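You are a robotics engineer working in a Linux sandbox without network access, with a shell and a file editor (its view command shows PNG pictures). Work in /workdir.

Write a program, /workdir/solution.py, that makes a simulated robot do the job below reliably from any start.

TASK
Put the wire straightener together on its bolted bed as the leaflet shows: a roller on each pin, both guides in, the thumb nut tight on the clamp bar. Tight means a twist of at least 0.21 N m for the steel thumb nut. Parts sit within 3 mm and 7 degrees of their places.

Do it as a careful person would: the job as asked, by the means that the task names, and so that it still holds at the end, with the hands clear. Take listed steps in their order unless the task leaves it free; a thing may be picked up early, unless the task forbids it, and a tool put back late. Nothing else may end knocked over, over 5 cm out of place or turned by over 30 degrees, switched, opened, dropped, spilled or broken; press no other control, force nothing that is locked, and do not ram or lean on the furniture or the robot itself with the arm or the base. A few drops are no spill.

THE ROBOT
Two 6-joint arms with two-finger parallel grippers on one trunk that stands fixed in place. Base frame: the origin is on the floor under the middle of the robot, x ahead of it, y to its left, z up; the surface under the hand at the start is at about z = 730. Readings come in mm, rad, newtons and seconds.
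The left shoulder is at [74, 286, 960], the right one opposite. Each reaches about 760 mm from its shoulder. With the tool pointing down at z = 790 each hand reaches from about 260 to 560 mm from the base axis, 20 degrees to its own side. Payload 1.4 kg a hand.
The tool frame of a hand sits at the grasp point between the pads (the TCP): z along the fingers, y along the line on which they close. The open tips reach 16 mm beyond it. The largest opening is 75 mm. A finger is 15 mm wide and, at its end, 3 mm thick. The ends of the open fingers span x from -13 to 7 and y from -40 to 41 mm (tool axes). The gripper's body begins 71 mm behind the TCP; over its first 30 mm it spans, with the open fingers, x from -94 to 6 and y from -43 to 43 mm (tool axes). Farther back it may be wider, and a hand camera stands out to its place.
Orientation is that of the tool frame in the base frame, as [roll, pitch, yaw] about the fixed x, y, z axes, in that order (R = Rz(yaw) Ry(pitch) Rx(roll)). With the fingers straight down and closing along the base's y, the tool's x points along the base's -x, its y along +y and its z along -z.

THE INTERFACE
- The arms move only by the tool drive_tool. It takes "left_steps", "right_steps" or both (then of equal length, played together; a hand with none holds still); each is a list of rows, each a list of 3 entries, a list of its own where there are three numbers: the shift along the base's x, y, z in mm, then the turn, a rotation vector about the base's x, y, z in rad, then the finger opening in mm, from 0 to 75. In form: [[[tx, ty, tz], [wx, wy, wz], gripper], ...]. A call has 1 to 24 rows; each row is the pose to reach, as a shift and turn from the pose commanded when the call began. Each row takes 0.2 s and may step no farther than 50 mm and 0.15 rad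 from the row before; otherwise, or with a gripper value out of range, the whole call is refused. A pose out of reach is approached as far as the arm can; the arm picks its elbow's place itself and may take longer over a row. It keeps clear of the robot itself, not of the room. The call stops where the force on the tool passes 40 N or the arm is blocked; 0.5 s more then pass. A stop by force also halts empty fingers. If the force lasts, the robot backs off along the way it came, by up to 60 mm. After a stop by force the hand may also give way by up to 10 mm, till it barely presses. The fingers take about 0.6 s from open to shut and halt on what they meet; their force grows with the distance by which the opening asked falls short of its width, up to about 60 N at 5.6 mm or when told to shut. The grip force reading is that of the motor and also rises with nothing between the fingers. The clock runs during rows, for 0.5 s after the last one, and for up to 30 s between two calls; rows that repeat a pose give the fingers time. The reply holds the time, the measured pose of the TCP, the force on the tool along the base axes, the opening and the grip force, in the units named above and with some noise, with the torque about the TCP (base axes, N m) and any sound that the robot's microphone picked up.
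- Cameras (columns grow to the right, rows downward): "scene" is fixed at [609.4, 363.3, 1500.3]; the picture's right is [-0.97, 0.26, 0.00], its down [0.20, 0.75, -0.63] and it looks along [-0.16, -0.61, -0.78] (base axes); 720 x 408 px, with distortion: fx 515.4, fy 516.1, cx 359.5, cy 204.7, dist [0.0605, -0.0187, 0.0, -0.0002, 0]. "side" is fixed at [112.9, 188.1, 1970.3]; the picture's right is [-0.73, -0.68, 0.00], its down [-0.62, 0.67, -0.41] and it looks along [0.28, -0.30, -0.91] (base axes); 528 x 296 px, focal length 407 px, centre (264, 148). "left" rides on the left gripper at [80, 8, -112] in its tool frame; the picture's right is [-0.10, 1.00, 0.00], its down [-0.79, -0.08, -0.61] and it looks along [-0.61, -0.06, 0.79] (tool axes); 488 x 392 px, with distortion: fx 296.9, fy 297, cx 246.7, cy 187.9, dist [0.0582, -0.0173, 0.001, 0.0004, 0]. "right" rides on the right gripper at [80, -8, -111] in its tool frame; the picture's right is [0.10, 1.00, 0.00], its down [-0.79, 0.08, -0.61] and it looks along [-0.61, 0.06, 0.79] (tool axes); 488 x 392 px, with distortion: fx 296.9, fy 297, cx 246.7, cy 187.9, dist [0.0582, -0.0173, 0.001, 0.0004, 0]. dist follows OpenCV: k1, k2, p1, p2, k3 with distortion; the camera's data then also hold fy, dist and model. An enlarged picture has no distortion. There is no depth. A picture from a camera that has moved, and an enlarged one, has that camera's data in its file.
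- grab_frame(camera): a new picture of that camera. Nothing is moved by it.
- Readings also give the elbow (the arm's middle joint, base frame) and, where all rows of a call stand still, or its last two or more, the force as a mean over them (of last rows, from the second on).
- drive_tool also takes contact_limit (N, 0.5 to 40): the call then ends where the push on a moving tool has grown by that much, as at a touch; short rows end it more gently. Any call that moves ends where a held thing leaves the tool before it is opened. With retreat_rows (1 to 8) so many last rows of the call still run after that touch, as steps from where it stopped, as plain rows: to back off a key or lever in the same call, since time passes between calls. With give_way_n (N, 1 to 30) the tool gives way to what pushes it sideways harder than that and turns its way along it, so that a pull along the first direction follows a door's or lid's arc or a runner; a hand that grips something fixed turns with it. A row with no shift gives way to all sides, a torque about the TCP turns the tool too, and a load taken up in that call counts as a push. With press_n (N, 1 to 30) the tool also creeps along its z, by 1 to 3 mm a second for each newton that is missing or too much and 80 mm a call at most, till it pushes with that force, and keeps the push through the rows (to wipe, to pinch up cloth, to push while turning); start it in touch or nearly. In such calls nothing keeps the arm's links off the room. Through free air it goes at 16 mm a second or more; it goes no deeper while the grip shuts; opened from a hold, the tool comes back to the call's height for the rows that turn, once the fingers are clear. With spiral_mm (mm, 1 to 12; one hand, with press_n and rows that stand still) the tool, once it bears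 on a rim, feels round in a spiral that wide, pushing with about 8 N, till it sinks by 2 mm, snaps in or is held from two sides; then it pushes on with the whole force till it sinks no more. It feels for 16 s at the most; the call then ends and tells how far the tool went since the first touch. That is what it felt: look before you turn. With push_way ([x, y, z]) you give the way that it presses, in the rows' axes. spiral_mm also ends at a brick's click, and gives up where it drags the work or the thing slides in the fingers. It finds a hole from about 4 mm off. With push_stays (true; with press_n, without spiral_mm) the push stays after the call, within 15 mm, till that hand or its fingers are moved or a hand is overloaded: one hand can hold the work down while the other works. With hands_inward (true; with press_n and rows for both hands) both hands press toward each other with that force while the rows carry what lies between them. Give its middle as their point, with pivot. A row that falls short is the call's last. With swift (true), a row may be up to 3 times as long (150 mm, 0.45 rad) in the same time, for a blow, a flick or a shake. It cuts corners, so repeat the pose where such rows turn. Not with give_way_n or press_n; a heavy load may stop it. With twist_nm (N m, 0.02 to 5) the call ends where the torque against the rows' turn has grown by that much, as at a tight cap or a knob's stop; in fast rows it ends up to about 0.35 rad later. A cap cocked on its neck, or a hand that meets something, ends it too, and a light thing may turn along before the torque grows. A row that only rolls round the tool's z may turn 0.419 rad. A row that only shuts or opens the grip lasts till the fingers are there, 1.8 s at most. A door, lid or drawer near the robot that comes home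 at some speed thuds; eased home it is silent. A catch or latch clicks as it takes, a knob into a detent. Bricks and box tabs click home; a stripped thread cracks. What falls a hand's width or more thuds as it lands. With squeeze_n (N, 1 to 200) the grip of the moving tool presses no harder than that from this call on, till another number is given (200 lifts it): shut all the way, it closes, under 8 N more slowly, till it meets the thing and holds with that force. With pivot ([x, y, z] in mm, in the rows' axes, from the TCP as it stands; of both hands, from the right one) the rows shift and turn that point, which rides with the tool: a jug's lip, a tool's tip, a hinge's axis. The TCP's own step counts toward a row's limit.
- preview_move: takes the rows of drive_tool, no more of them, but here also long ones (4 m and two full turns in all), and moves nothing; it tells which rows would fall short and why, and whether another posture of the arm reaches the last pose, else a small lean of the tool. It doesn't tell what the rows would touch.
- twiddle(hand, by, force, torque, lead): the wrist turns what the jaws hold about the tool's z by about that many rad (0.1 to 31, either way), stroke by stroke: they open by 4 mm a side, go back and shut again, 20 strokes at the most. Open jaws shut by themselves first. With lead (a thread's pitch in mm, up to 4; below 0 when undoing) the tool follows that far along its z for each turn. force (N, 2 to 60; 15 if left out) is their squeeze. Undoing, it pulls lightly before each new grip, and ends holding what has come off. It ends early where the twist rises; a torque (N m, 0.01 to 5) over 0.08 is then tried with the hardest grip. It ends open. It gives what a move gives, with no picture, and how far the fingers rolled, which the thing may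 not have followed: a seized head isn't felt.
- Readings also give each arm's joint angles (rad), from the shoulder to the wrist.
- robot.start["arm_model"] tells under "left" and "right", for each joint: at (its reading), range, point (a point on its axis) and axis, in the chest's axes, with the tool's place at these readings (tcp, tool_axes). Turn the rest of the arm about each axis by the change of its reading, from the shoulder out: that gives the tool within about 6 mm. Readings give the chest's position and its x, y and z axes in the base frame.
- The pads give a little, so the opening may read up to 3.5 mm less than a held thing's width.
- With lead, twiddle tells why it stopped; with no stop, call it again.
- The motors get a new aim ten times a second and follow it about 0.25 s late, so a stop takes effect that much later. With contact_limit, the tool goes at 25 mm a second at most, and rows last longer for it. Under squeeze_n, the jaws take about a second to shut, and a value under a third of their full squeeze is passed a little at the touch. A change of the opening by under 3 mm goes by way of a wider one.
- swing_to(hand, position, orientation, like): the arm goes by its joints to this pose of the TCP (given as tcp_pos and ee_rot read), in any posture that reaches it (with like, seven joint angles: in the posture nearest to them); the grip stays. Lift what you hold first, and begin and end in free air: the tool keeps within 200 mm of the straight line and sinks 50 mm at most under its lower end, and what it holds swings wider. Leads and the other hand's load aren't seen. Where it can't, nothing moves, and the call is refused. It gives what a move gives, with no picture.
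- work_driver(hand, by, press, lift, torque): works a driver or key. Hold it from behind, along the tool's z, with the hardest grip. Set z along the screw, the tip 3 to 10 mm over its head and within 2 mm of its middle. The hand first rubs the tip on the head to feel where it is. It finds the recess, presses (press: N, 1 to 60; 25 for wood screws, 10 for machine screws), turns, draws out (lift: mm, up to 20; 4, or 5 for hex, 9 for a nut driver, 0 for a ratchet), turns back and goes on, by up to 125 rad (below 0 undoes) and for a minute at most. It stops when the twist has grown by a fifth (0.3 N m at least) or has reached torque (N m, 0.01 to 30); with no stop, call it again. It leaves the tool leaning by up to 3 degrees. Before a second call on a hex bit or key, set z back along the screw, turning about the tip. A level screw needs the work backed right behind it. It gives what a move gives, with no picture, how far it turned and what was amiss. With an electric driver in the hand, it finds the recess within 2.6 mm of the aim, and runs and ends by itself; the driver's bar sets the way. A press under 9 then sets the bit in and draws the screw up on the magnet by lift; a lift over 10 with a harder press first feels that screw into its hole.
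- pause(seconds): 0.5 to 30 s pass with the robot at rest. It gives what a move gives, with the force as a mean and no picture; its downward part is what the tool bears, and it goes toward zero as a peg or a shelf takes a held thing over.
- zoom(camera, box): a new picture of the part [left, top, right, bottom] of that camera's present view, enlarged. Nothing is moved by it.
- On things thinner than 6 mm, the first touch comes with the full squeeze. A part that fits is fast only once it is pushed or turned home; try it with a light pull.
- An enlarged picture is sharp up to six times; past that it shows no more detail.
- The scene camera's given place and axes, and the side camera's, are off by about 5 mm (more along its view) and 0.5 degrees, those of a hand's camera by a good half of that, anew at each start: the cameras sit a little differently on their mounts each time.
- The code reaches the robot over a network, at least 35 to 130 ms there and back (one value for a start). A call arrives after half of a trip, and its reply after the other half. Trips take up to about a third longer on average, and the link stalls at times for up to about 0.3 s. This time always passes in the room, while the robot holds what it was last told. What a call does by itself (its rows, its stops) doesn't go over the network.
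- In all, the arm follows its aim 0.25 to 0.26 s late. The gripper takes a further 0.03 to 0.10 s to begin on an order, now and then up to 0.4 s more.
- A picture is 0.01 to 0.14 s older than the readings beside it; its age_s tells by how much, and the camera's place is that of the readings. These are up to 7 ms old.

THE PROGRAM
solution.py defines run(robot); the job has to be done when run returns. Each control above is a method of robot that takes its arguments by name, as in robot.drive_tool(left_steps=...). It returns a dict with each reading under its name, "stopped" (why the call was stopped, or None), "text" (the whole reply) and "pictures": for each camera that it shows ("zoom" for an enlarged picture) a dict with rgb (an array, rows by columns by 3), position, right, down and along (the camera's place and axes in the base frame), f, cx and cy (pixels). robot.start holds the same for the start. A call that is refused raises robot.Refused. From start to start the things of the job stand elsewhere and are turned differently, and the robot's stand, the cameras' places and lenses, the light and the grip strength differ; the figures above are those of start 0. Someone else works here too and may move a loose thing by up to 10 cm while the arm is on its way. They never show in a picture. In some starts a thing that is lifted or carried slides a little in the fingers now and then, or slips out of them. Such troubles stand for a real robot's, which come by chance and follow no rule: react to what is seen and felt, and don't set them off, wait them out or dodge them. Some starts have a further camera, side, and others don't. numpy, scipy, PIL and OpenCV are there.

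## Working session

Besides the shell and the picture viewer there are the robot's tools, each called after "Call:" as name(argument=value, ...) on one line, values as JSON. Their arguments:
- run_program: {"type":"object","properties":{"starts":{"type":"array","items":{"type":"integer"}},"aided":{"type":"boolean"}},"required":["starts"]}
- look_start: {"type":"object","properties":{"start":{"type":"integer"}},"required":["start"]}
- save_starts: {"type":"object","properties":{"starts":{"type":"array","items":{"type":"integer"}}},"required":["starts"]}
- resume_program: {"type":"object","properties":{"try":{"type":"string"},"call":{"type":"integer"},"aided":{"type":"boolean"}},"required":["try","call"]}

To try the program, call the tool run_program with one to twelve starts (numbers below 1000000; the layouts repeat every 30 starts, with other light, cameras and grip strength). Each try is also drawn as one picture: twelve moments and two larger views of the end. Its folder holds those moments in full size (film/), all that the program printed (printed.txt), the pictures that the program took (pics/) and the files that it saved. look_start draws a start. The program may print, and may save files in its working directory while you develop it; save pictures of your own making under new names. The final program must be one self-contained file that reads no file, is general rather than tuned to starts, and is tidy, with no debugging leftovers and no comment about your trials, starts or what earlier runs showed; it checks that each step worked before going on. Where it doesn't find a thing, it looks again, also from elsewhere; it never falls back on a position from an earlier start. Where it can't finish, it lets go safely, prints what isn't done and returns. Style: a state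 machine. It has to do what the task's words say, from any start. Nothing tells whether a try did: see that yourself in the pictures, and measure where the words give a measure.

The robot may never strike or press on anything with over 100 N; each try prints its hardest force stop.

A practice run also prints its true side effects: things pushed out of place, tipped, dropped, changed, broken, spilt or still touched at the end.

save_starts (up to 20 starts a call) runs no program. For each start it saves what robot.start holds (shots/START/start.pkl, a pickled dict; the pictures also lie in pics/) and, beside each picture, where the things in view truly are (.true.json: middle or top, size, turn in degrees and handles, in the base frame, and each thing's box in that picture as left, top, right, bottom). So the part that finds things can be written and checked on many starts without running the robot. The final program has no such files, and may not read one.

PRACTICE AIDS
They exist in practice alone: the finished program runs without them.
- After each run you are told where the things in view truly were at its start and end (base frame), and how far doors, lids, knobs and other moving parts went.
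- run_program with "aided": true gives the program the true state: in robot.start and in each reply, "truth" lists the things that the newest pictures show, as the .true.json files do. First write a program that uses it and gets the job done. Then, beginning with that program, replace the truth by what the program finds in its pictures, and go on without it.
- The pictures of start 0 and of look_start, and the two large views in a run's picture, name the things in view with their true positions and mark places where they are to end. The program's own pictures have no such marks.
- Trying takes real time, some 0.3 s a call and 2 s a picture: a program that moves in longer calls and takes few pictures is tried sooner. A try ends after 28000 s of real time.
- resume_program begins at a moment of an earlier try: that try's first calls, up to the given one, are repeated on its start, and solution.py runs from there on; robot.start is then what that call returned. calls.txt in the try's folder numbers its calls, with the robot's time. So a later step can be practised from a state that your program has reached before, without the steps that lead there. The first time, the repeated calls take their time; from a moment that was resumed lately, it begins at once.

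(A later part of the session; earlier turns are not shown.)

```bash
cd /workdir; cat src/p3*.py; awk '$1>=125 && $1<=175' runs/030_start19/log.txt | cut -c1-220
```

```text
# ---------------------------------------------------------------------------- pictures

class View:
    """A picture with its camera's pose, and the solids that may stand in its way."""

    def __init__(self, picture):
        self.rgb = picture["rgb"]
        self.size = np.array(self.rgb.shape[1::-1])
        self.focal = np.array([picture["f"], picture.get("fy", picture["f"])])
        self.centre = np.array([picture["cx"], picture["cy"]])
        self.lens = picture.get("dist", (0, 0))[:2]
        axes = np.transpose([picture[name] for name in ("right", "down", "along")])
        self.read_pose = pose_of(Rotation.from_matrix(axes).as_matrix(), picture["position"])
        self.pose = self.read_pose
        self.screens = []
        self.table = np.ones(3)
        self.fresh = 1.0                # how much each pixel may show a thing that has moved
        self.soft = softened(self.rgb)

    def excerpt(self, point, radius, scale):
        """The part of the picture round a point, at no more than so many pixels to the mm."""
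        part = copy.copy(self)
        factor = min(1, scale / self.scale(point))
        half = int(radius * self.scale(point) * factor) + 4
        corner = self.project(point) * factor - half
        smooth = cv2.GaussianBlur(self.rgb, (0, 0), max(0.1, 0.45 / factor - 0.3))
        part.rgb = cv2.warpAffine(smooth, np.c_[np.eye(2) * factor, -corner], (2 * half, 2 * half),
                                  borderMode=cv2.BORDER_REPLICATE)
        part.size, part.soft = np.array([2 * half, 2 * half]), softened(part.rgb)
        part.focal, part.centre = self.focal * factor, self.centre * factor - corner
        return part

    def seen_from(self, frame):
        """The same view, with its places given in another frame."""
        other = copy.copy(self)
        other.pose = inv(frame) @ self.pose
        other.screens = [solid.moved(inv(frame)) for solid in self.screens]
        return other

    def behind(self, solids):
        """The same view, with more solids standing in its way."""
        other = copy.copy(self)
        other.screens = self.screens + solids
        return other

    @property
    def eye(self):
        return self.pose[:3, 3]

    def bulge(self, flat):
        square = np.minimum((flat ** 2).sum(-1, keepdims=True), 2)
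        return 1 + square * (self.lens[0] + square * self.lens[1])

    def project(self, points):
        local = apply(inv(self.pose), points)
        flat = local[..., :2] / np.maximum(local[..., 2:], 1)
        return self.centre + self.focal * flat * self.bulge(flat)

    def ground(self, pixels, height=0):
        """Where the rays of these pixels come down to a height."""
        bent = (np.asarray(pixels) - self.centre) / self.focal
        flat = bent / self.bulge(bent / self.bulge(bent))
        rays = flat @ self.pose[:3, :2].T + self.pose[:3, 2]
        return self.eye + rays * (height - self.eye[2]) / np.minimum(rays[..., 2:], -1e-3)

    def inside(self, pixels, rim=3):
        return ((pixels > rim) & (pixels < self.size - 1 - rim)).all(-1)

    def scale(self, point):
        """Pixels to the millimetre at a point."""
        return self.focal[0] / max(10, (point - self.eye) @ self.pose[:3, 2])

    def box_round(self, points, most=6):
        """The box for an enlarged picture that shows all of these points."""
        pixels = self.project(points)
        low, high = pixels.min(0), pixels.max(0)
        half = self.size / 2 * np.clip(((high - low) / self.size).max(), 1 / most, 1)
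        middle = np.clip((low + high) / 2, half, self.size - half)
        return [int(round(value)) for value in (*(middle - half), *(middle + half))]

    def silhouette(self, corners):
        """A mask of the pixels that a body with these corners covers."""
        hull = cv2.convexHull(self.project(corners).astype("i4"))
        return cv2.fillConvexPoly(np.zeros(self.rgb.shape[:2], "f4"), hull, 1)

    def change_since(self, earlier):
        """How much, from 0 to 1, each pixel differs from an earlier picture of the same view."""
        return ramp(norm(self.soft - earlier.soft, axis=2), 0.02, 0.12)

    def outline(self, shape, pose, most=500):
        """A shape's visible edge points, their pixels and normals, and the share that shows."""
        rows = shape.edges(apply(inv(pose), self.eye))
        rows = rows[::max(1, len(rows) // most)]
        points = apply(pose, rows[:, :3])
        pixels = self.project(points)
        ways = self.project(points + 0.1 * rows[:, 3:] @ pose[:3, :3].T) - pixels
        normals = np.c_[-ways[:, 1], ways[:, 0]] / (norm(ways, axis=1, keepdims=True) + 1e-9)
        seen = self.inside(pixels)
        seen[seen] = ~hidden(self.eye, points[seen], self.screens)
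        return points[seen], pixels[seen], normals[seen], seen.mean()

    def edges_near(self, pixels, normals, reach):
        """Offsets along each normal at which the picture changes most, and how clearly."""
        offsets = np.arange(-reach - 1, reach + 1.01, 0.5)
        across = pixels[:, None] + offsets[:, None] * normals[:, None]
        along = np.c_[-normals[:, 1], normals[:, 0]][:, None]
        lines = [sample(self.soft, across + step * along, cv2.INTER_CUBIC) for step in (-1.5, 0, 1.5)]
        profile = sum(lines) / 3
        change = norm(profile[:, 2:] - profile[:, :-2], axis=2) / np.sqrt(3)
        askew = norm(lines[2] - lines[0], axis=2)[:, 2:-2] / np.sqrt(3) / 3
        before, here, after = change[:, :-2], change[:, 1:-1], change[:, 2:]
        fine = np.clip((before - after) / np.minimum(before - 2 * here + after, -1e-9), -1, 1)
        peak = np.where((here >= before) & (here > after), here, 0) ** 2
        clarity = peak / (peak + 0.012 ** 2) / (1 + (askew / (0.35 * here + 1e-6)) ** 4)
        return offsets[2:-2] + fine / 4, clarity

    def edge_maps(self, blur):
        """For eight directions, how much more the picture changes that way than the others."""
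        dx, dy = (cv2.Sobel(self.soft, -1, *order) for order in ((1, 0), (0, 1)))
        maps = np.array([np.minimum(norm(dx * np.cos(a) + dy * np.sin(a), axis=2), 0.35)
                         for a in np.arange(8) * np.pi / 8], "f4")
        return np.array([cv2.GaussianBlur(m, (0, 0), blur) for m in maps - maps.mean(0)])


def softened(rgb):
    return cv2.GaussianBlur(np.sqrt(rgb.astype("f4") / 255), (0, 0), 0.8)


def sample(image, pixels, how=cv2.INTER_LINEAR):
    pixels = np.asarray(pixels, "f4")
    return cv2.remap(image, pixels[..., 0], pixels[..., 1], how, borderMode=cv2.BORDER_REPLICATE)


@dataclass
class Fit:
    pose: np.ndarray
    support: float = 0.0        # the share of the visible edges that the picture bears out
    shown: float = 0.0          # the share of the edges that are in sight
    doubt: np.ndarray = field(default_factory=lambda: np.full(6, np.inf))
    evidence: float = 0.0       # how much distinct outline is borne out, less what is not


def fit(view, shape, guess, doubt, widths=(3, 2, 1.4, 1, 0.7), start=None, pivot=None):
    """Draws a shape's edges onto those of the picture. The pose is held to the guess as firmly
    as the doubt (about the pivot) asks, and the search narrows through the widths (pixels)."""
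    pose = guess if start is None else start
    anchor = guess[:3, 3] if pivot is None else pivot
    result = Fit(pose)
    for width in widths:
        points, pixels, normals, shown = view.outline(shape, pose)
        if len(points) < 12:
            return Fit(pose)
        offsets, clarity = view.edges_near(pixels, normals, np.ceil(3 * width))
        pivot = apply(pose @ inv(guess), anchor)
        local = apply(inv(view.pose), points)
        pull = np.c_[normals, -(normals * local[:, :2]).sum(1) / local[:, 2]]
        pull = (pull * view.focal[0] / local[:, 2:]) @ view.pose[:3, :3].T
        slopes = np.c_[pull, np.cross(points - pivot, pull)]
        strayed, step = twist_of(pose @ inv(guess), anchor), np.zeros(6)
        for _ in range(4):
            misses = (slopes @ step)[:, None] - offsets
            shares = clarity * np.exp(-0.5 * (misses / width) ** 2)
            total = shares.sum(1)
            trust = total / (total + 0.15)
            weights = trust * min(1, 80 / len(points)) / max(0.7, width / 2) ** 2
            miss = (shares * misses).sum(1) / (total + 1e-9)
            stiffness = slopes.T @ (slopes * weights[:, None]) + np.diag(doubt ** -2.0)
            step -= np.linalg.solve(stiffness,
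                                    slopes.T @ (weights * miss) + (strayed + step) / doubt ** 2)
        pose = motion(step, pivot) @ pose
        cells = np.unique(pixels // (2.5 * view.scale(pivot)) @ (1, 1e4), return_inverse=True)[1]
        evidence = ((trust - 0.35) / np.bincount(cells)[cells]).sum()
        result = Fit(pose, trust.mean(), shown, np.sqrt(np.diag(inv(stiffness))), evidence)
    return result


def likeliest(fits):
    """The first fit, which is the expected one, unless another explains clearly more."""
    best = max(fits, key=lambda found: found.evidence)
    return best if best.evidence > 1.25 * fits[0].evidence + 1 else fits[0]


def slide_scores(view, maps, shape, pose, reach):
    """How well a shape's edges match when the picture of it slides by up to reach pixels."""
    _, pixels, normals, _ = view.outline(shape, pose, 200)
    sectors = np.round(np.arctan2(normals[:, 1], normals[:, 0]) / np.pi * 8).astype(int) % 8
    scores = np.zeros((2 * reach + 1, 2 * reach + 1), "f4")
    for (u, v), sector in zip(pixels.round().astype(int), sectors):
        scores += maps[sector, v:v + 2 * reach + 1, u:u + 2 * reach + 1]
    return scores / max(20, len(pixels))


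def best_slides(view, maps, shape, poses, reach, count):
    """The best few distinct matches, as (score, pose, slide in pixels), among sliding poses."""
    maps = np.pad(maps, ((0, 0), (reach, reach), (reach, reach)))
    found = []
    for pose in poses:
        scores = slide_scores(view, maps, shape, pose, reach)
        rows, columns = np.nonzero(scores == maximum_filter(scores, 9))
        for i in np.argsort(-scores[rows, columns])[:count]:
            found.append((scores[rows[i], columns[i]], pose, np.array([columns[i], rows[i]]) - reach))
    kept = []
    for score, pose, slide in sorted(found, key=lambda match: -match[0]):
        if len(kept) < count and not any(
                norm(slide - near) < 4 and norm(between(pose, like)[3:]) < 14 * DEG
                for _, like, near in kept):
            kept.append((score, pose, slide))
    return kept


def find_camera(view, doubt, wide=False):
    """Corrects the view's pose by the edges of the bed, if they bear it out; gives the fit."""
    starts = [np.eye(4)]
    if wide:
        sight = -view.eye
        poses = [motion(np.r_[sight * farther, sight / norm(sight) * roll * DEG])
                 for roll in range(-6, 7, 2) for farther in (-0.04, 0, 0.04)]
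        for _, pose, slide in best_slides(view, view.edge_maps(2), BED, poses, 55, 2):
            starts.append(shift(view.pose[:3, :2] @ slide / view.scale(np.zeros(3))) @ pose)
    blur = max(3.0, view.scale(np.zeros(3)) * min(doubt[0], 1.2))
    widths = [*np.geomspace(blur, 2, 3), 1.4, 1, 0.7]
    best = max((fit(view, BED, np.eye(4), doubt, widths, start, view.eye) for start in starts),
               key=lambda found: found.support)
    if best.support > 0.5:
        view.pose = inv(best.pose) @ view.pose
    return best
 125  193.2   camera pic 126 wide False sup 0.71 shown 0.32 [0.8 0.3 2.2 | 0.1 -0.2 0.1] sd [0.2 0.4 0.2 | 0.1 0.1 0.1]
 125  193.2   DEPTH bar try 3 aim [-0.8 -0. ] seen 18.9 [-1.1 -0.5] kin 21.1 truth [24.9  8.1 38. ] yaw -91 tilt 1
 127  196.0   camera pic 128 wide False sup 0.71 shown 0.33 [0.4 0.1 1.3 | -0.1 -0.2 0.1] sd [0.2 0.3 0.2 | 0.1 0.1 0.1]
 127  196.0   DEPTH bar try 3 aim [-0.8 -0. ] seen 23.4 [-0.8 -0.2] kin 24.8 truth [25.9  9.1 34. ] yaw -88 tilt 1
 128  197.5 RELEASE cpu 23
 129  198.7   fingers 27.700113145752283 -> 27.8 0.1 N, hand moved [-0.1 -0.6 0.4 | -0.2 -0.1 -0.0]
 130  199.9   glide r (35.4 -0.3 60.0 yaw 179 lean 16.1) miss [0.5 0.5 -0.5 | 0.1 0.0 0.0] F [ 0.4  0.4 -1.4] gap 27.8
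 131  201.5   glide r (35.4 -0.3 87.4 yaw 179 lean 16.1) miss [-0.9 -0.5 0.9 | -0.1 0.2 0.0] F [ 0.1  0.3 -1.6] gap 27.8
 131  201.5 CHECK cpu 23
 132  201.5   camera pic 133 wide False sup 0.69 shown 0.31 [-0.3 0.5 -0.2 | -0.1 -0.1 0.0] sd [0.5 0.6 0.4 | 0.1 0.2 0.1]
 133  201.5   SEAT bar pic 134 sup 0.77 shown 0.94 [-1.2 0.7 0.9 | -0.1 0.1 -0.8] ev 33 True truth [24.9 10.1 32. ] yaw -91 tilt 0
 133  201.5 CHOOSE cpu 23
 133  201.5   PLAN thumb nut right cost 7.0 width 29 pick (-277.6 -245.2 20.8 yaw -180 lean 20.0) place (39.0 -5.4 71.6 yaw 100 lean 20.1) seat
 133  201.5 APPROACH cpu 23
 134  206.5   travel r (-265.7 -245.2 86.5 yaw -180 lean 20.0) miss [-1.1 -0.7 -0.5 | -0.3 -0.3 -0.1] F [ 0.1 -0.2 -1.3] gap 36.9
 135  206.5   locate thumb nut pic 136 score 0.65 [-4.6 1.0 -5.5 | 0.0 -0.0 0.0] (-287.7 -244.2 1.2 yaw 0 lean 0.1)
 135  206.5    truth [-297.1 -232.3    7. ] yaw 109 tilt 0
 135  206.5 GRASP cpu 23
 136  208.8   glide r (-282.3 -244.2 31.2 yaw -180 lean 20.0) miss [-0.2 -0.9 -0.3 | -0.1 -0.1 0.1] F [ 0.4 -0.8  1.1] gap 36.9
 137  208.8   locate thumb nut pic 138 score 0.07 [2.4 1.4 -0.6 | -0.0 0.0 -0.1] (-285.3 -242.8 0.6 yaw -0 lean 0.1)
 137  208.8   SETBACK Setback in GRASP: the thumb nut is not where it was truth [-297.1 -232.3    7. ] yaw 109 tilt 0
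 137  208.8 RECOVER cpu 24
 138  209.9   fingers 37.0531786131491 -> 36.9 0.0 N, hand moved [0.1 0.0 -0.3 | 0.0 -0.0 0.0]
 139  211.0   glide r (-282.5 -244.9 40.8 yaw -180 lean 19.9) miss [1.7 0.1 0.1 | 0.0 -0.2 0.1] F [ 0.4  0.4 -2.8] gap 36.9
 140  212.8   glide r (-282.5 -244.9 86.6 yaw -180 lean 19.9) miss [0.0 0.1 1.0 | 0.1 -0.2 0.0] F [-0.8 -0.7  0.1] gap 36.9
 140  212.8 SURVEY cpu 24
 141  215.7   travel r (-224.4 -268.9 265.0 yaw 180 lean 0.0) miss [-0.6 1.7 0.2 | 0.3 0.5 -0.1] F [-0.6  1.1 -2.4] gap 74.5
 142  219.5   travel l (-219.4 331.1 265.0 yaw 180 lean 0.0) miss [-0.9 -0.2 -0.1 | -0.4 -0.1 -0.5] F [0.3 0.9 0. ] gap 75.0
 150  219.5   leads nut -282,-245,7 0.70; nut 120,-134,26 0.71; nut~ -18,-59,32 0.37; missing thumb nut
 150  219.5   things rac -106,-169,13 0.72; ree -31,314,10 0.72; ree -131,314,10 0.72; pin -182,-160,33 0.72; pin -144,-165,33 0.71; pin -107,-170,33 0.70; pin -31,-179,33 0.69; pin -69,-174,33 0.69; gui -47,141,18 0.77;
 150  219.5 CHOOSE cpu 37
 150  219.5 CONFIRM cpu 37
 150  219.5   CONFIRMED
 150  219.5 CHOOSE cpu 37
 150  219.5 CONFIRM cpu 37
 151  237.3   travel l (-318.0 505.1 265.0 yaw -120 lean 0.0) miss [0.9 -0.4 -0.4 | -0.1 0.3 0.3] F [ 0.3 -0.2 -0.5] gap 75.0
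 152  241.3   travel r (60.1 -111.3 131.6 yaw 159 lean 17.0) miss [0.2 0.0 1.6 | 0.0 -0.1 0.3] F [-2.1 -1.   0.1] gap 74.5
 154  245.7   travel r (77.4 -182.3 131.6 yaw -131 lean 17.0) miss [1.9 -0.9 -1.0 | -0.1 -0.2 -0.1] F [-2.2  0.9 -1.4] gap 74.5
 155  245.7   BOTH nut z 21 axis z 1.00 x 0 -> 0.15 (102.1 -152.1 21.0 yaw 0 lean 0.0)
 155  245.7   BOTH nut z 8 axis z 1.00 x 0 -> 0.44 (111.5 -150.7 10.9 yaw 1 lean 0.1)
 155  245.7   BOTH nut z 29 axis z 0.00 x 0 -> 0.21 (101.9 -144.0 27.7 yaw -108 lean 90.0)
 155  245.7   BOTH nut z 15 axis z 0.00 x 0 -> 0.13 (103.6 -148.3 15.1 yaw -124 lean 90.0)
 155  245.7   BOTH nut z 21 axis z -1.00 x 0 -> 0.05 (99.4 -148.0 21.3 yaw 0 lean 0.0)
 155  245.7   BOTH nut z 8 axis z -1.00 x 0 -> 0.35 (110.1 -146.7 8.1 yaw -0 lean 0.0)
 155  245.7   BOTH nut z 17 axis z 0.97 x 0 -> 0.15 (99.2 -141.7 21.9 yaw -72 lean 1.2)
 155  245.7   BOTH nut z 25 axis z -0.26 x 0 -> 0.00 (94.0 -157.9 30.7 yaw 111 lean 31.1)
 155  245.7   BOTH nut z 17 axis z -0.97 x 0 -> 0.15 (107.6 -147.2 12.0 yaw 106 lean 19.8)
 155  245.7   CONFIRMED
 155  245.7 CHOOSE cpu 44
 155  245.7 CONFIRM cpu 44
 156  255.9   travel r (-54.0 -54.3 101.5 yaw 172 lean 5.0) miss [-2.3 -1.0 -1.3 | 0.1 0.4 -0.0] F [ 1.4  0.6 -0.2] gap 74.5
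 158  260.2   travel r (-35.2 -91.1 101.5 yaw -118 lean 5.0) miss [0.1 -1.1 -0.2 | -0.2 -0.1 -0.5] F [0.8 0.5 0.1] gap 74.5
 159  260.2   BOTH nut z 34 axis z 1.00 x 0 -> 0.16 (-10.2 -36.7 33.7 yaw -0 lean 0.0)
 159  260.2   BOTH nut z 25 axis z 1.00 x 0 -> 0.09 (-8.0 -54.4 25.1 yaw 0 lean 0.0)
 159  260.2   BOTH nut z 17 axis z 1.00 x 0 -> 0.11 (-15.8 -74.3 17.1 yaw 0 lean 0.0)
 159  260.2   BOTH nut z 8 axis z 1.00 x 0 -> 0.03 (-19.8 -71.3 7.6 yaw -0 lean 0.0)
 159  260.2   BOTH nut z 41 axis z 0.00 x 0 -> 0.26 (-13.5 -59.7 41.0 yaw -0 lean 90.0)
 159  260.2   BOTH nut z 33 axis z 0.00 x 0 -> 0.04 (-15.7 -53.9 32.3 yaw 3 lean 90.0)
 159  260.2   BOTH nut z 24 axis z 0.00 x 0 -> 0.22 (-37.6 -79.4 24.3 yaw 3 lean 90.0)
 159  260.2   BOTH nut z 15 axis z 0.00 x 0 -> 0.26 (-2.6 -59.8 14.9 yaw 180 lean 90.0)
 159  260.2   BOTH nut z 34 axis z -1.00 x 0 -> 0.09 (-8.8 -66.1 33.6 yaw -0 lean 0.0)
 159  260.2   BOTH nut z 25 axis z -1.00 x 0 -> 0.10 (-29.4 -69.4 25.1 yaw 0 lean 0.0)
 159  260.2   BOTH nut z 17 axis z -1.00 x 0 -> 0.08 (-26.5 -80.2 17.0 yaw 0 lean 0.0)
 159  260.2   BOTH nut z 8 axis z -1.00 x 0 -> 0.03 (-10.3 -82.6 7.5 yaw 0 lean 0.0)
 159  260.2   BOTH nut z 26 axis z 0.97 x 0 -> 0.00 (-9.7 -60.9 41.0 yaw -73 lean 24.2)
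 159  260.2   BOTH nut z 20 axis z 0.97 x 0 -> 0.00 (-23.1 -103.8 23.0 yaw -103 lean 21.3)
 159  260.2   BOTH nut z 14 axis z 0.97 x 0 -> 0.00 (-37.7 -79.2 30.0 yaw -105 lean 5.0)
 159  260.2   BOTH nut z 33 axis z -0.26 x 0 -> 0.52 (-2.4 -53.2 18.8 yaw 1 lean 83.7)
 159  260.2   BOTH nut z 27 axis z -0.26 x 0 -> 0.23 (-7.7 -49.9 26.1 yaw 175 lean 77.5)
 159  260.2   BOTH nut z 22 axis z -0.26 x 0 -> 0.00 (-11.9 -51.7 48.6 yaw 173 lean 81.6)
 159  260.2   BOTH nut z 26 axis z -0.97 x 0 -> 0.00 (-7.6 -50.4 39.4 yaw 7 lean 36.6)
 159  260.2   BOTH nut z 20 axis z -0.97 x 0 -> 0.00 (-26.8 -71.8 29.2 yaw -41 lean 38.7)
 159  260.2   BOTH nut z 14 axis z -0.97 x 0 -> 0.00 (-35.2 -104.5 29.7 yaw 87 lean 73.1)
 159  260.2   CONFIRMED nut~ -2,-53,19 0.46;truth [-297.1 -232.3    7. ] yaw 109 tilt 0
 159  260.2 CHOOSE cpu 60
 159  260.2   SETBACK Setback in CHOOSE: no thumb nut can be brought to its place
 159  260.2 RECOVER cpu 61
 160  278.2   fingers 75.0 -> 74.5 0.1 N, hand moved [-0.9 -0.4 -1.0 | -0.1 0.2 0.0]
 161  279.2   glide r (-35.6 -92.3 110.7 yaw -118 lean 4.8) miss [-0.2 -0.4 -0.5 | -0.0 -0.1 0.2] F [ 1.1  1.1 -1.6] gap 74.5
 162  280.4   glide r (-35.6 -92.3 110.7 yaw -118 lean 4.8) miss [-0.3 -0.2 -0.3 | -0.0 0.1 0.1] F [-1.9 -0.9 -1.1] gap 74.5
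 162  280.4 SURVEY cpu 61
 163  284.2   travel r (-224.4 -268.9 265.0 yaw 180 lean 0.0) miss [-0.4 0.7 1.5 | 0.0 0.0 0.2] F [1.8 0.5 1. ] gap 74.5
 164  288.0   travel l (-219.4 331.1 265.0 yaw 180 lean 0.0) miss [2.3 -1.1 0.2 | -0.2 -0.5 -0.4] F [1.1 0.4 0.3] gap 75.0
 172  288.0   leads nut 120,-134,26 0.72; nut -282,-245,8 0.70; nut~ -15,-55,39 0.36; missing thumb nut
 172  288.0   things rac -107,-169,13 0.72; ree -31,314,10 0.72; ree -131,314,10 0.72; pin -182,-160,33 0.72; pin -144,-165,33 0.71; pin -107,-170,33 0.70; pin -31,-179,33 0.69; pin -69,-174,33 0.69; gui -47,141,18 0.77;
 172  288.0 CHOOSE cpu 71
 172  288.0 CONFIRM cpu 71
 173  302.6   travel l (-318.0 505.1 265.0 yaw -120 lean 0.0) miss [-1.5 0.3 0.6 | -0.3 0.3 0.9] F [-0.3 -0.6 -2.2] gap 75.0
 174  306.6   travel r (60.1 -111.3 131.6 yaw 159 lean 17.0) miss [1.2 0.4 1.7 | 0.3 -0.2 0.1] F [-2.4 -1.8  1. ] gap 74.5
```

```bash
cd /workdir; python3 src/rec.py 030_start19 136,138 1.3 2
```

```text
(no output)
```

View /tmp/a.png

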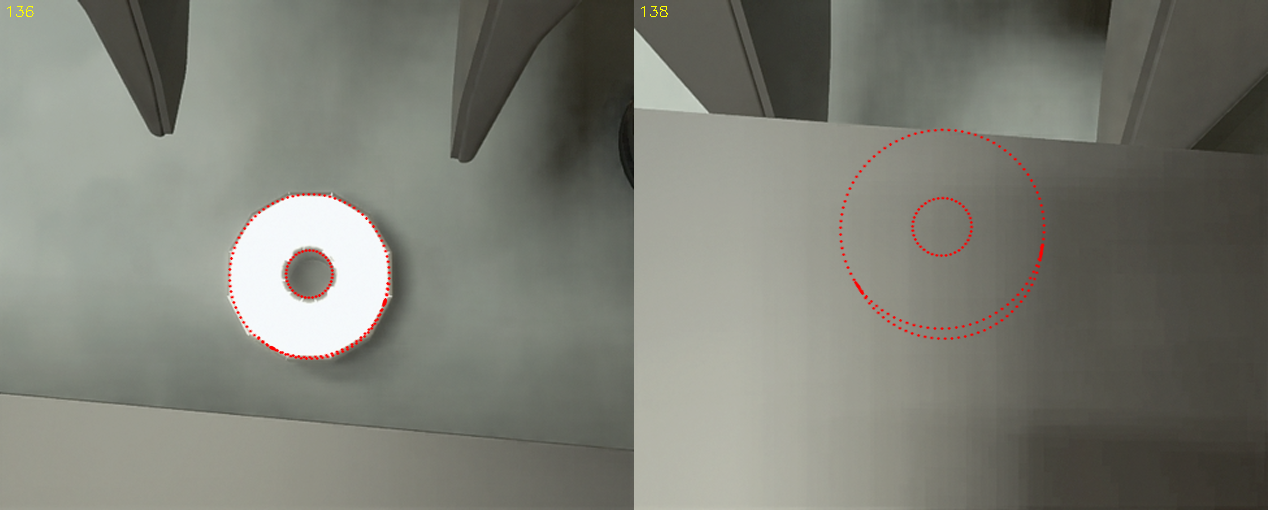

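```bash
cd /workdir; cat src/rec.py src/lib.py src/ed.py; ls dev src; cat dev/reloc.py; cat dev/plan.py
```

```text
import sys;sys.path.insert(0,'/workdir/src')
from lib import *
SH={k:v.shape for k,v in list(globals().items()) if isinstance(v,Kind)};SH['BED']=BED
def load(run):
    R=pickle.load(open(f'/workdir/runs/{run}/rec.pkl','rb'))
    return R
def picfile(run,pic):
    calls=[int(l.split()[0])+1 for l in open(f'/workdir/runs/{run}/calls.txt') if 'zoom' in l or 'grab' in l]
    files=sorted([f for f in glob.glob(f'/workdir/runs/{run}/pics/*.png') if '/000_' not in f],key=lambda f:int(os.path.basename(f).split('_')[0]))
    return files[calls.index(pic)]
def view_of(run,r):
    v=View.__new__(View);v.__dict__=dict(r['view']);v.screens=[Solid(*s) for s in v.screens]
    f=picfile(run,r['pic'])
    v.rgb=cv2.imread(f)[:,:,::-1].copy();v.soft=softened(v.rgb);return v
if __name__=='__main__':
    run=sys.argv[1];pics=list(map(int,sys.argv[2].split(',')));R=load(run);ims=[]
    k=float(sys.argv[3]) if len(sys.argv)>3 else 1
    for p in pics:
        rs=[r for r in R if r['pic']==p]
        v=view_of(run,rs[-1]);im=None
        im=draw(v,[],k,gamma=.8)
        for j,r in enumerate(rs):
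            w=view_of(run,r)
            for q in w.outline(SH[r['shape']],r['pose'],250)[1]:cv2.circle(im,tuple((((q+.5)*k-.5)*16).astype(int)),12,[(0,0,255),(255,255,0),(0,255,255)][j%3],-1,cv2.LINE_AA,4)
        im=im[::-1,::-1].copy();cv2.putText(im,str(p),(4,16),0,.5,(0,255,255),1);ims.append(im)
    mosaic(ims,int(sys.argv[4]) if len(sys.argv)>4 else 3)
"""dev only: load all source parts into one namespace"""
import glob,pickle,json,time,sys,os
for _f in sorted(glob.glob('/workdir/src/p[0-9]*.py')): exec(compile(open(_f).read(),_f,'exec'))
np.set_printoptions(precision=2,suppress=True,linewidth=170)
def mosaic(ims,cols,out='/tmp/a.png',W=None):
    if W: ims=[cv2.resize(i,(W,int(i.shape[0]*W/i.shape[1])),interpolation=cv2.INTER_AREA if W<i.shape[1] else cv2.INTER_CUBIC) for i in ims]
    h=max(i.shape[0] for i in ims);w=max(i.shape[1] for i in ims)
    rows=(len(ims)+cols-1)//cols;M=np.zeros((rows*h,cols*w,3),'u1')
    for k,i in enumerate(ims): M[k//cols*h:k//cols*h+i.shape[0],k%cols*w:k%cols*w+i.shape[1]]=i
    cv2.imwrite(out,M)
def draw(view,items,k=1,flip=False,gamma=1,text=None):
    im=(255*(view.rgb[:,:,::-1]/255.)**gamma).astype('u1');im=cv2.resize(im,None,fx=k,fy=k,interpolation=cv2.INTER_CUBIC).copy()
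    for j,(shape,pose) in enumerate(items):
        for p in view.outline(shape,pose)[1]:cv2.circle(im,tuple((((p+.5)*k-.5)*16).astype(int)),10,[(0,0,255),(255,255,0),(0,255,255),(255,0,255)][j%4],-1,cv2.LINE_AA,4)
    if flip:im=im[::-1,::-1].copy()
    if text is not None:cv2.putText(im,str(text),(4,16),0,.5,(0,0,0),3);cv2.putText(im,str(text),(4,16),0,.5,(0,255,255),1)
    return im
def shot(s): return pickle.load(open(f'/workdir/shots/{s}/start.pkl','rb'))
def truth(s): return json.load(open(f'/workdir/shots/{s}/pics/000_scene.true.json'))['things']
SHOTS=list(range(20))+list(range(30,50))
def readpose(r,h): return pose_of(Rotation.from_euler('xyz',r[h+'_ee_rot']).as_matrix(),r[h+'_tcp_pos'])
def plot(series,cols=3,size=(420,300),out='/tmp/a.png'):
    ims=[]
    for title,groups in series:
        im=np.full((size[1],size[0],3),255,'u1');al=np.vstack([np.c_[x,y] for x,y in groups]);lo,hi=al.min(0),al.max(0)+1e-9
        P=lambda p:(int(10+(p[0]-lo[0])/(hi[0]-lo[0])*(size[0]-20)),int(size[1]-10-(p[1]-lo[1])/(hi[1]-lo[1])*(size[1]-30)))
        cv2.line(im,P((lo[0],0)),P((hi[0],0)),(200,200,200));cv2.line(im,P((0,lo[1])),P((0,hi[1])),(200,200,200))
        for g,(x,y) in enumerate(groups):
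            for p in zip(x,y):cv2.circle(im,P(p),2,[(200,0,0),(0,0,220),(0,150,0),(0,140,200),(180,0,180),(0,0,0)][g%6],-1)
        cv2.putText(im,f'{title} x {lo[0]:.2f}..{hi[0]:.2f} y {lo[1]:.2f}..{hi[1]:.2f}',(4,14),0,.45,(0,0,0),1);ims.append(im)
    mosaic(ims,cols,out)
def sub(part, old, new):
    import glob
    path = glob.glob(f'/workdir/src/{part}*.py')[0]
    s = open(path).read(); assert s.count(old) == 1, (path, old[:60], s.count(old)); open(path, 'w').write(s.replace(old, new))
dev:
ba.pkl
base.py
beds.pkl
cal.pkl
cal7.py
depths.py
e1.py
e2.py
e3.py
e4.py
e5.py
fallen_plan.py
fit0.py
kin0.py
leaf.py
m1.py
m2.py
m3.py
m4.py
m5.py
m6.py
m7.py
m8.py
m9.py
models.py
pecks.py
plan.py
reach.py
reloc.py
roller.py
show.py
sight.pkl
sight.py
survey.py

src:
debug.py
ed.py
lg.sh
lib.py
p1_geometry.py
p2_things.py
p3_vision.py
p4_finding.py
p5_arm.py
p6_planning.py
p7_job.py
rec.py
x_block.py
x_drop.py
x_drop1.py
x_lay.py
x_lay1.py
x_roller.py
x_skew.py
import sys;sys.path.insert(0,'/workdir/src')
from rec import *
import re
K={k:v for k,v in list(globals().items()) if isinstance(v,Kind)}
for run in sys.argv[1:]:
    R=load(run);state={};st=None
    for l in open(f'/workdir/runs/{run}/log.txt'):
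        m=re.match(r'\s*\d+\s+[\d.]+ ([A-Z_]+) cpu',l)
        if m:st=m[1]
        m=re.search(r'locate .* pic (\d+)',l)
        if m:state[int(m[1])]=st
    out=[]
    for r in R:
        if state.get(r['pic']) in('GRASP','APPROACH') and r['shape'] in K:
            k=K[r['shape']];v=view_of(run,r);first=state[r['pic']]=='APPROACH'
            if first and k.turns:continue
            if abs(r['guess'][2,2])<.99:continue
            t=locate(v,k,[r['guess']],14 if first else 5,spread(4,2,.1,8),6)
            d=t.at-r['pose'][:3,3];out.append((norm(d),t.score-r['support']))
            if norm(d)>1.5 or abs(t.score-r['support'])>.08:print(run,r['pic'],first,k.name,'old %.2f'%r['support'],r['pose'][:3,3]-r['guess'][:3,3],'new %.2f'%t.score,t.at-r['guess'][:3,3])
    print(run,len(out),np.mean(out,0))
import sys;sys.path.insert(0,'/workdir/src')
from lib import *
B=pickle.load(open('/workdir/dev/beds.pkl','rb'))
NM={'slide block':BLOCK,'grooved roller':ROLLER,'wire guide':GUIDE,'clamp bar':BAR,'steel thumb nut':NUT,'pin rack':RACK,'axle pin':PIN}
class R:pass
def world(s):
    M=(B[s]+B[s+30])/2;base=inv(shift(M[:2,3],730)@about(Z,yaw_of(M)));r=R();r.start=shot(s);r.Refused=KeyError
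    job=Job(r);scene=View(r.start['pictures']['scene']);scene.pose=base@scene.pose;scene.table=table_colour(scene);job.room=Room(-317,-429,find_easel(scene),base,scene)
    for a in job.arms:a.shoulder=base@a.shoulder
    job.loose=[Thing(NM[t['name']],base@shift(t['centre'])@about(Z,t['yaw']*DEG)) for t in truth(s) if t['name'] in NM]
    job.tight=True;job.lay_out_rests()
    return job
tilt=lambda T:round(np.arctan2(-T[2,0],-T[2,2])/DEG)
def play(job,only=None):
    out=[]
    while job.next_seat:
        seat=job.next_seat
        if only and seat.kind not in only:
            t=next(t for t in job.loose if t.kind is seat.kind);job.loose.remove(t);seat.thing=t;t.pose=seat.pose;seat.checked=True;continue
        t0=time.time()
        try:job.choose()
        except Setback as e:out.append(f'FAIL {seat.kind.name}');t=next(t for t in job.loose if t.kind is seat.kind);job.loose.remove(t);seat.thing=t;t.pose=seat.pose;seat.checked=True;continue
        p=job.plan;n=seat.kind.name.split()[-1][:3]
        if p.seat is seat:
            out.append(f'{n}:{p.arm.side[0]}{tilt(p.thing.pose@p.grip)}>{tilt(p.goal@p.grip)}/{p.cost:.0f}');job.loose.remove(p.thing);seat.thing=p.thing;p.thing.pose=seat.pose;seat.checked=True
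        else:
            out.append(f'[{n} {p.arm.side[0]} w{p.width:.0f} {tilt(p.thing.pose@p.grip)}>{tilt(p.goal@p.grip)} {p.thing.at[0]:.0f},{p.thing.at[1]:.0f}->{p.goal[0,3]:.0f},{p.goal[1,3]:.0f}{"" if upright(p.seat.pose) else "~"} /{p.cost:.0f} {time.time()-t0:.0f}s]');p.thing.pose=p.seat.pose
    return out
if __name__=='__main__':
  for s in map(int,sys.argv[1].split(',')):
    job=world(s);print(s,*play(job,None if len(sys.argv)>2 else (BLOCK,BAR,NUT,GUIDE)),end=" ")
    seat=job.seats[2];job.plan=Plan();keep=job.seats;job.seats=keep[:3];arm,g,lo,hi=job.widest_sweep(seat);print('sweep',arm.side[0],tilt(g),round((hi-lo)/DEG),flush=True)
```

```bash
cd /workdir; grep -n "things\|leads\|ROOM" runs/030_start14/log.txt | cut -c1-600 | head -12; awk '$1>=545 && $1<=580' runs/030_start14/log.txt | cut -c1-200 | head -60; grep -h "CONFIRMED ." runs/*/log.txt | cut -c1-150
```

```text
2:   2    0.0   ROOM -321.0 -432.0 (185.0 -108.0 0.0 yaw 6 lean 0.0)
31:  35   55.0   leads missing
32:  35   55.0   things rac -44,-187,13 0.78; blo -87,195,8 0.81; ree -29,315,10 0.76; pin -44,-187,33 0.71; pin -6,-180,33 0.71; pin -81,-193,33 0.70; pin 31,-174,33 0.70; pin -119,-200,33 0.69; bar -124,119,6 0.84; rol -67,-332,7 0.81; rol -192,-348,7 0.81; nut 21,-314,7 0.79; rol -115,43,7 0.79; gui 102,-10,18 0.79; rol -121,-22,7 0.78; rol -267,-127,7 0.78; gui 211,40,18 0.48;
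699: 567  871.7   leads gui~ 37,18,34 0.53; gui 211,39,18 0.48; gui~ 231,25,8 0.46; missing guide
700: 567  871.7   things ree -29,315,10 0.76; rac -44,-186,13 0.80;
733: 574  930.5   leads missing guide
737: 576  936.1   leads gui~ 33,-114,17 0.58; missing guide
755: 582  958.3   leads missing guide
760: 586  972.2   leads gui 201,-57,18 0.59; gui~ 31,113,17 0.56; missing guide
789: 602 1026.7   leads gui 220,-258,18 0.58; missing guide
812: 621 1047.5   leads gui 211,39,18 0.47; gui~ 231,25,8 0.45; gui~ 37,18,34 0.54; missing guide
813: 621 1047.5   things ree -29,315,10 0.76; rac -44,-186,13 0.80;
 545  853.8   glide r (-22.0 -99.4 67.1 yaw 179 lean 13.9) miss [-1.1 0.4 0.6 | 0.1 0.2 -0.1] F [-1.4  0.4 -0.1] gap 9.0
 547  855.7   camera pic 548 wide False sup 0.73 shown 0.44 [-0.1 0.3 0.4 | 0.2 0.1 -0.1] sd [0.4 0.6 0.6 | 0.2 0.2 0.1]
 547  855.7   DEPTH guide try 0 aim [0. 0.] seen 6.6 [0.8 0.2] kin 7.0 truth [ -29.  -100.9   38. ] yaw -91 tilt 1
 547  855.7 LOWER cpu 61
 549  857.6   camera pic 550 wide False sup 0.73 shown 0.42 [0.1 -0.2 0.3 | -0.0 0.1 -0.1] sd [0.3 0.5 0.6 | 0.2 0.2 0.1]
 549  857.6   DEPTH guide try 0 aim [0. 0.] seen 15.6 [0.8 0.4] kin 15.9 truth [ -29.  -100.9   29. ] yaw -91 tilt 2
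 549  857.6 RELEASE cpu 61
 550  858.8   fingers 15.699999999999989 -> 16.0 0.0 N, hand moved [-1.3 -0.6 -2.9 | -0.1 0.2 0.0]
 551  860.2   glide r (-22.3 -99.4 63.3 yaw 179 lean 13.5) miss [0.1 -0.2 -1.1 | 0.0 -0.0 0.0] F [ 0.9  0.  -1.9] gap 16.0
 552  861.5   glide r (-22.3 -99.4 87.2 yaw 179 lean 13.5) miss [0.5 -0.2 1.0 | -0.0 -0.1 0.0] F [-0.4  0.7 -1.3] gap 16.0
 552  861.5 CHECK cpu 61
 553  861.5   camera pic 554 wide False sup 0.73 shown 0.48 [-0.4 -0.1 -1.1 | 0.0 0.2 -0.1] sd [0.5 0.6 0.8 | 0.2 0.2 0.1]
 554  861.5   SEAT guide pic 555 sup 0.76 shown 0.70 [-1.1 0.2 1.2 | 0.0 -0.0 -0.1] ev 13 True truth [ -30.  -100.9   28. ] yaw -91 tilt 0
 554  861.5 CHOOSE cpu 61
 554  861.5   SETBACK Setback in CHOOSE: no guide can be brought to its place truth [ -30.  -100.9   28. ] yaw -91 tilt 0
 554  861.5 RECOVER cpu 61
 555  863.0   fingers 15.699999999999989 -> 16.0 0.1 N, hand moved [-0.2 -0.0 0.4 | -0.0 0.1 0.1]
 556  863.9   glide r (-22.4 -99.6 97.3 yaw 179 lean 13.3) miss [-0.3 -0.3 -0.9 | -0.0 -0.1 -0.0] F [ 0.9  0.1 -1.1] gap 16.0
 557  865.1   glide r (-22.4 -99.6 97.3 yaw 179 lean 13.3) miss [1.0 0.3 2.9 | -0.0 0.0 -0.0] F [ 1.   0.6 -0.2] gap 16.0
 557  865.1 SURVEY cpu 61
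 558  869.5   travel r (-318.2 -281.7 265.0 yaw 180 lean 0.0) miss [-0.2 -0.7 1.3 | -0.1 0.2 -0.2] F [1.8 0.5 1.4] gap 74.6
 559  871.7   travel l (-364.4 446.9 265.0 yaw -140 lean 0.0) miss [-1.9 -1.9 0.2 | -0.2 0.2 0.1] F [ 0.8 -0.2  0.4] gap 75.1
 567  871.7   leads gui~ 37,18,34 0.53; gui 211,39,18 0.48; gui~ 231,25,8 0.46; missing guide
 567  871.7   things ree -29,315,10 0.76; rac -44,-186,13 0.80;
 567  871.7 CHOOSE cpu 98
 567  871.7 CONFIRM cpu 98
 568  905.6   travel l (-417.6 491.6 265.0 yaw -120 lean 0.0) miss [0.6 1.7 0.2 | 0.5 0.2 0.2] F [ 0.8 -1.1 -0.5] gap 75.1
 569  910.2   travel r (-71.1 30.6 168.1 yaw 173 lean 29.0) miss [-1.5 1.5 1.9 | 0.2 -0.0 0.2] F [-4.3 -3.2 -1.4] gap 74.6
 571  914.5   travel r (-11.9 -79.1 168.1 yaw -117 lean 29.0) miss [1.6 -0.8 -1.9 | -0.3 -0.2 -0.3] F [-1.5 -0.6 -0.6] gap 74.6
 572  914.5   BOTH guide z 44 axis z 1.00 x 0 -> 0.15 (19.2 -2.7 44.2 yaw 51 lean 0.0)
 572  914.5   BOTH guide z 27 axis z 1.00 x 0 -> 0.02 (22.6 -10.4 27.5 yaw -175 lean 0.0)
 572  914.5   BOTH guide z 18 axis z 1.00 x 0 -> 0.04 (56.1 -21.6 18.0 yaw 18 lean 0.0)
 572  914.5   BOTH guide z 34 axis z 0.00 x 0 -> 0.29 (27.5 15.8 33.9 yaw 71 lean 90.0)
 572  914.5   BOTH guide z 17 axis z 0.00 x 0 -> 0.00 (47.4 -3.5 17.4 yaw -84 lean 90.0)
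 572  914.5   BOTH guide z 8 axis z 0.00 x 0 -> 0.02 (52.6 -18.7 8.1 yaw -1 lean 90.0)
 572  914.5   BOTH guide z 43 axis z 0.00 x 1 -> 0.20 (10.5 0.6 43.0 yaw 7 lean 90.0)
 572  914.5   BOTH guide z 30 axis z 0.00 x 1 -> 0.06 (19.3 2.3 30.5 yaw -121 lean 90.0)
 572  914.5   BOTH guide z 14 axis z 0.00 x 1 -> 0.08 (61.2 -18.0 14.5 yaw 11 lean 90.0)
 572  914.5   BOTH guide z 5 axis z 0.00 x 1 -> 0.01 (61.1 -10.8 5.0 yaw -20 lean 90.0)
 572  914.5   BOTH guide z 36 axis z 0.97 x 0 -> 0.14 (18.5 10.3 38.4 yaw -10 lean 52.1)
 572  914.5   BOTH guide z 25 axis z 0.97 x 0 -> 0.07 (68.2 -29.0 34.3 yaw -155 lean 47.0)
 572  914.5   BOTH guide z 26 axis z -0.26 x 0 -> 0.22 (28.2 -17.0 42.5 yaw 89 lean 86.3)
 572  914.5   BOTH guide z 15 axis z -0.26 x 0 -> 0.00 (41.2 -23.6 24.4 yaw -103 lean 74.4)
 572  914.5   BOTH guide z 31 axis z -0.26 x 1 -> 0.05 (27.4 9.8 55.9 yaw 97 lean 39.4)
 572  914.5   BOTH guide z 23 axis z -0.26 x 1 -> 0.00 (45.5 -11.4 23.5 yaw 82 lean 84.7)
 572  914.5   BOTH guide z 12 axis z -0.26 x 1 -> 0.00 (49.4 -16.6 6.6 yaw 142 lean 69.5)
 572  914.5   CONFIRMED
 572  914.5 CHOOSE cpu 111
 572  914.5 CONFIRM cpu 111
 572  914.5   CONFIRMED
 572  914.5 CHOOSE cpu 111
 572  914.5 CONFIRM cpu 111
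 572  914.5   CONFIRMED
 572  914.5 CHOOSE cpu 111
 572  914.5 SEARCH cpu 111
 573  930.5   travel r (-76.9 -119.4 146.4 yaw -160 lean 11.0) miss [-1.9 0.4 -0.8 | 0.1 0.5 0.2] F [ 4.5  1.5 -0.2] gap 74.6
 574  930.5   leads missing guide
 574  930.5 CHOOSE cpu 115
 574  930.5 SEARCH cpu 115
 575  936.1   travel r (-47.6 -134.3 163.4 yaw -163 lean 17.0) miss [2.0 -0.4 2.1 | 0.1 -0.4 -0.1] F [4.7 2.1 0. ] gap 74.6
  62  130.1   CONFIRMED pin~ -29,-242,4 0.55;truth [ -25.3 -245.3    5. ] yaw -6 tilt 90
  87  199.3   CONFIRMED rol -69,-338,5 0.72;truth [ -63.9 -339.4    7. ] yaw -99 tilt 0
  91  209.3   CONFIRMED pin~ -32,-241,5 0.53;truth [ -26.3 -244.3    5. ] yaw 174 tilt 90
 116  280.7   CONFIRMED rol -64,-335,5 0.73;truth [ -58.9 -337.4    7. ] yaw -99 tilt 0
 120  290.5   CONFIRMED pin~ -33,-240,4 0.60;truth [ -29.3 -242.3    5. ] yaw 173 tilt 90
 145  361.8   CONFIRMED rol -62,-334,5 0.73;truth [ -56.9 -337.4    7. ] yaw -99 tilt 0
 149  371.8   CONFIRMED pin~ -34,-239,4 0.60;truth [ -29.3 -242.3    5. ] yaw 173 tilt 90
 224  525.2   CONFIRMED rol -62,-336,4 0.72;truth [ -56.9 -337.4    7. ] yaw -99 tilt 0
 230  542.4   CONFIRMED gui~ 101,71,4 0.72;truth [98.2 68.3  5. ] yaw -70 tilt 90
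 268  628.2   CONFIRMED rol -62,-336,4 0.72;truth [ -56.9 -337.4    7. ] yaw -99 tilt 0
 357  840.0   CONFIRMED rol -61,-336,4 0.71;truth [ -56.9 -337.4    7. ] yaw -99 tilt 0
 363  857.5   CONFIRMED gui~ -40,73,20 0.47;truth [-20.9  94.8  28. ] yaw 90 tilt 0
 369  896.4   CONFIRMED rol~ -156,-330,14 0.68;truth [-150.9 -329.9   16. ] yaw 80 tilt 90
 471 1122.0   CONFIRMED rol -62,-336,4 0.72;truth [ -56.9 -337.4    7. ] yaw -99 tilt 0
 481 1166.9   CONFIRMED gui~ -40,73,19 0.52;truth [-20.9  94.8  28. ] yaw 90 tilt 0
 485 1197.8   CONFIRMED nut -203,117,21 0.59;truth [-106.4  210.4   14. ] yaw 12 tilt 90
 510 1274.4   CONFIRMED rol -62,-336,4 0.72;truth [ -56.9 -337.4    7. ] yaw -99 tilt 0
 516 1292.1   CONFIRMED rol -148,54,7 0.73;truth [-145.7   50.2    7. ] yaw -178 tilt 0
  65  137.3   CONFIRMED pin -20,-204,33 0.59;truth [ -23.1 -185.7   33. ] yaw -121 tilt 0
  96  206.6   CONFIRMED gui -118,24,17 0.69;truth [-123.3   40.1   18. ] yaw 125 tilt 0
 160  316.2   CONFIRMED rol -202,-241,6 0.78;truth [-203.4 -222.2    7. ] yaw 13 tilt 0
 369  678.9   CONFIRMED pin~ -0,54,21 0.58;truth [-7.1 19.5 31. ] yaw -61 tilt 0
 487  872.2   CONFIRMED rol -263,-348,6 0.73;truth [-275.8 -343.6    7. ] yaw -101 tilt 0
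 514  938.4   CONFIRMED rol -32,-140,6 0.75;truth [ -44.3 -137.4    7. ] yaw 5 tilt 180
 524  895.7   CONFIRMED rol 66,-315,8 0.77;truth [  60.3 -311.2    7. ] yaw -167 tilt 0
 606 1033.4   CONFIRMED gui~ 245,-255,5 0.48;truth [ -30.  -100.9   28. ] yaw -91 tilt 0
 634 1118.9   CONFIRMED gui -21,-422,17 0.72;truth [ -30.3 -419.9   18. ] yaw 50 tilt 0
 159  260.2   CONFIRMED nut~ -2,-53,19 0.46;truth [-297.1 -232.3    7. ] yaw 109 tilt 0
```

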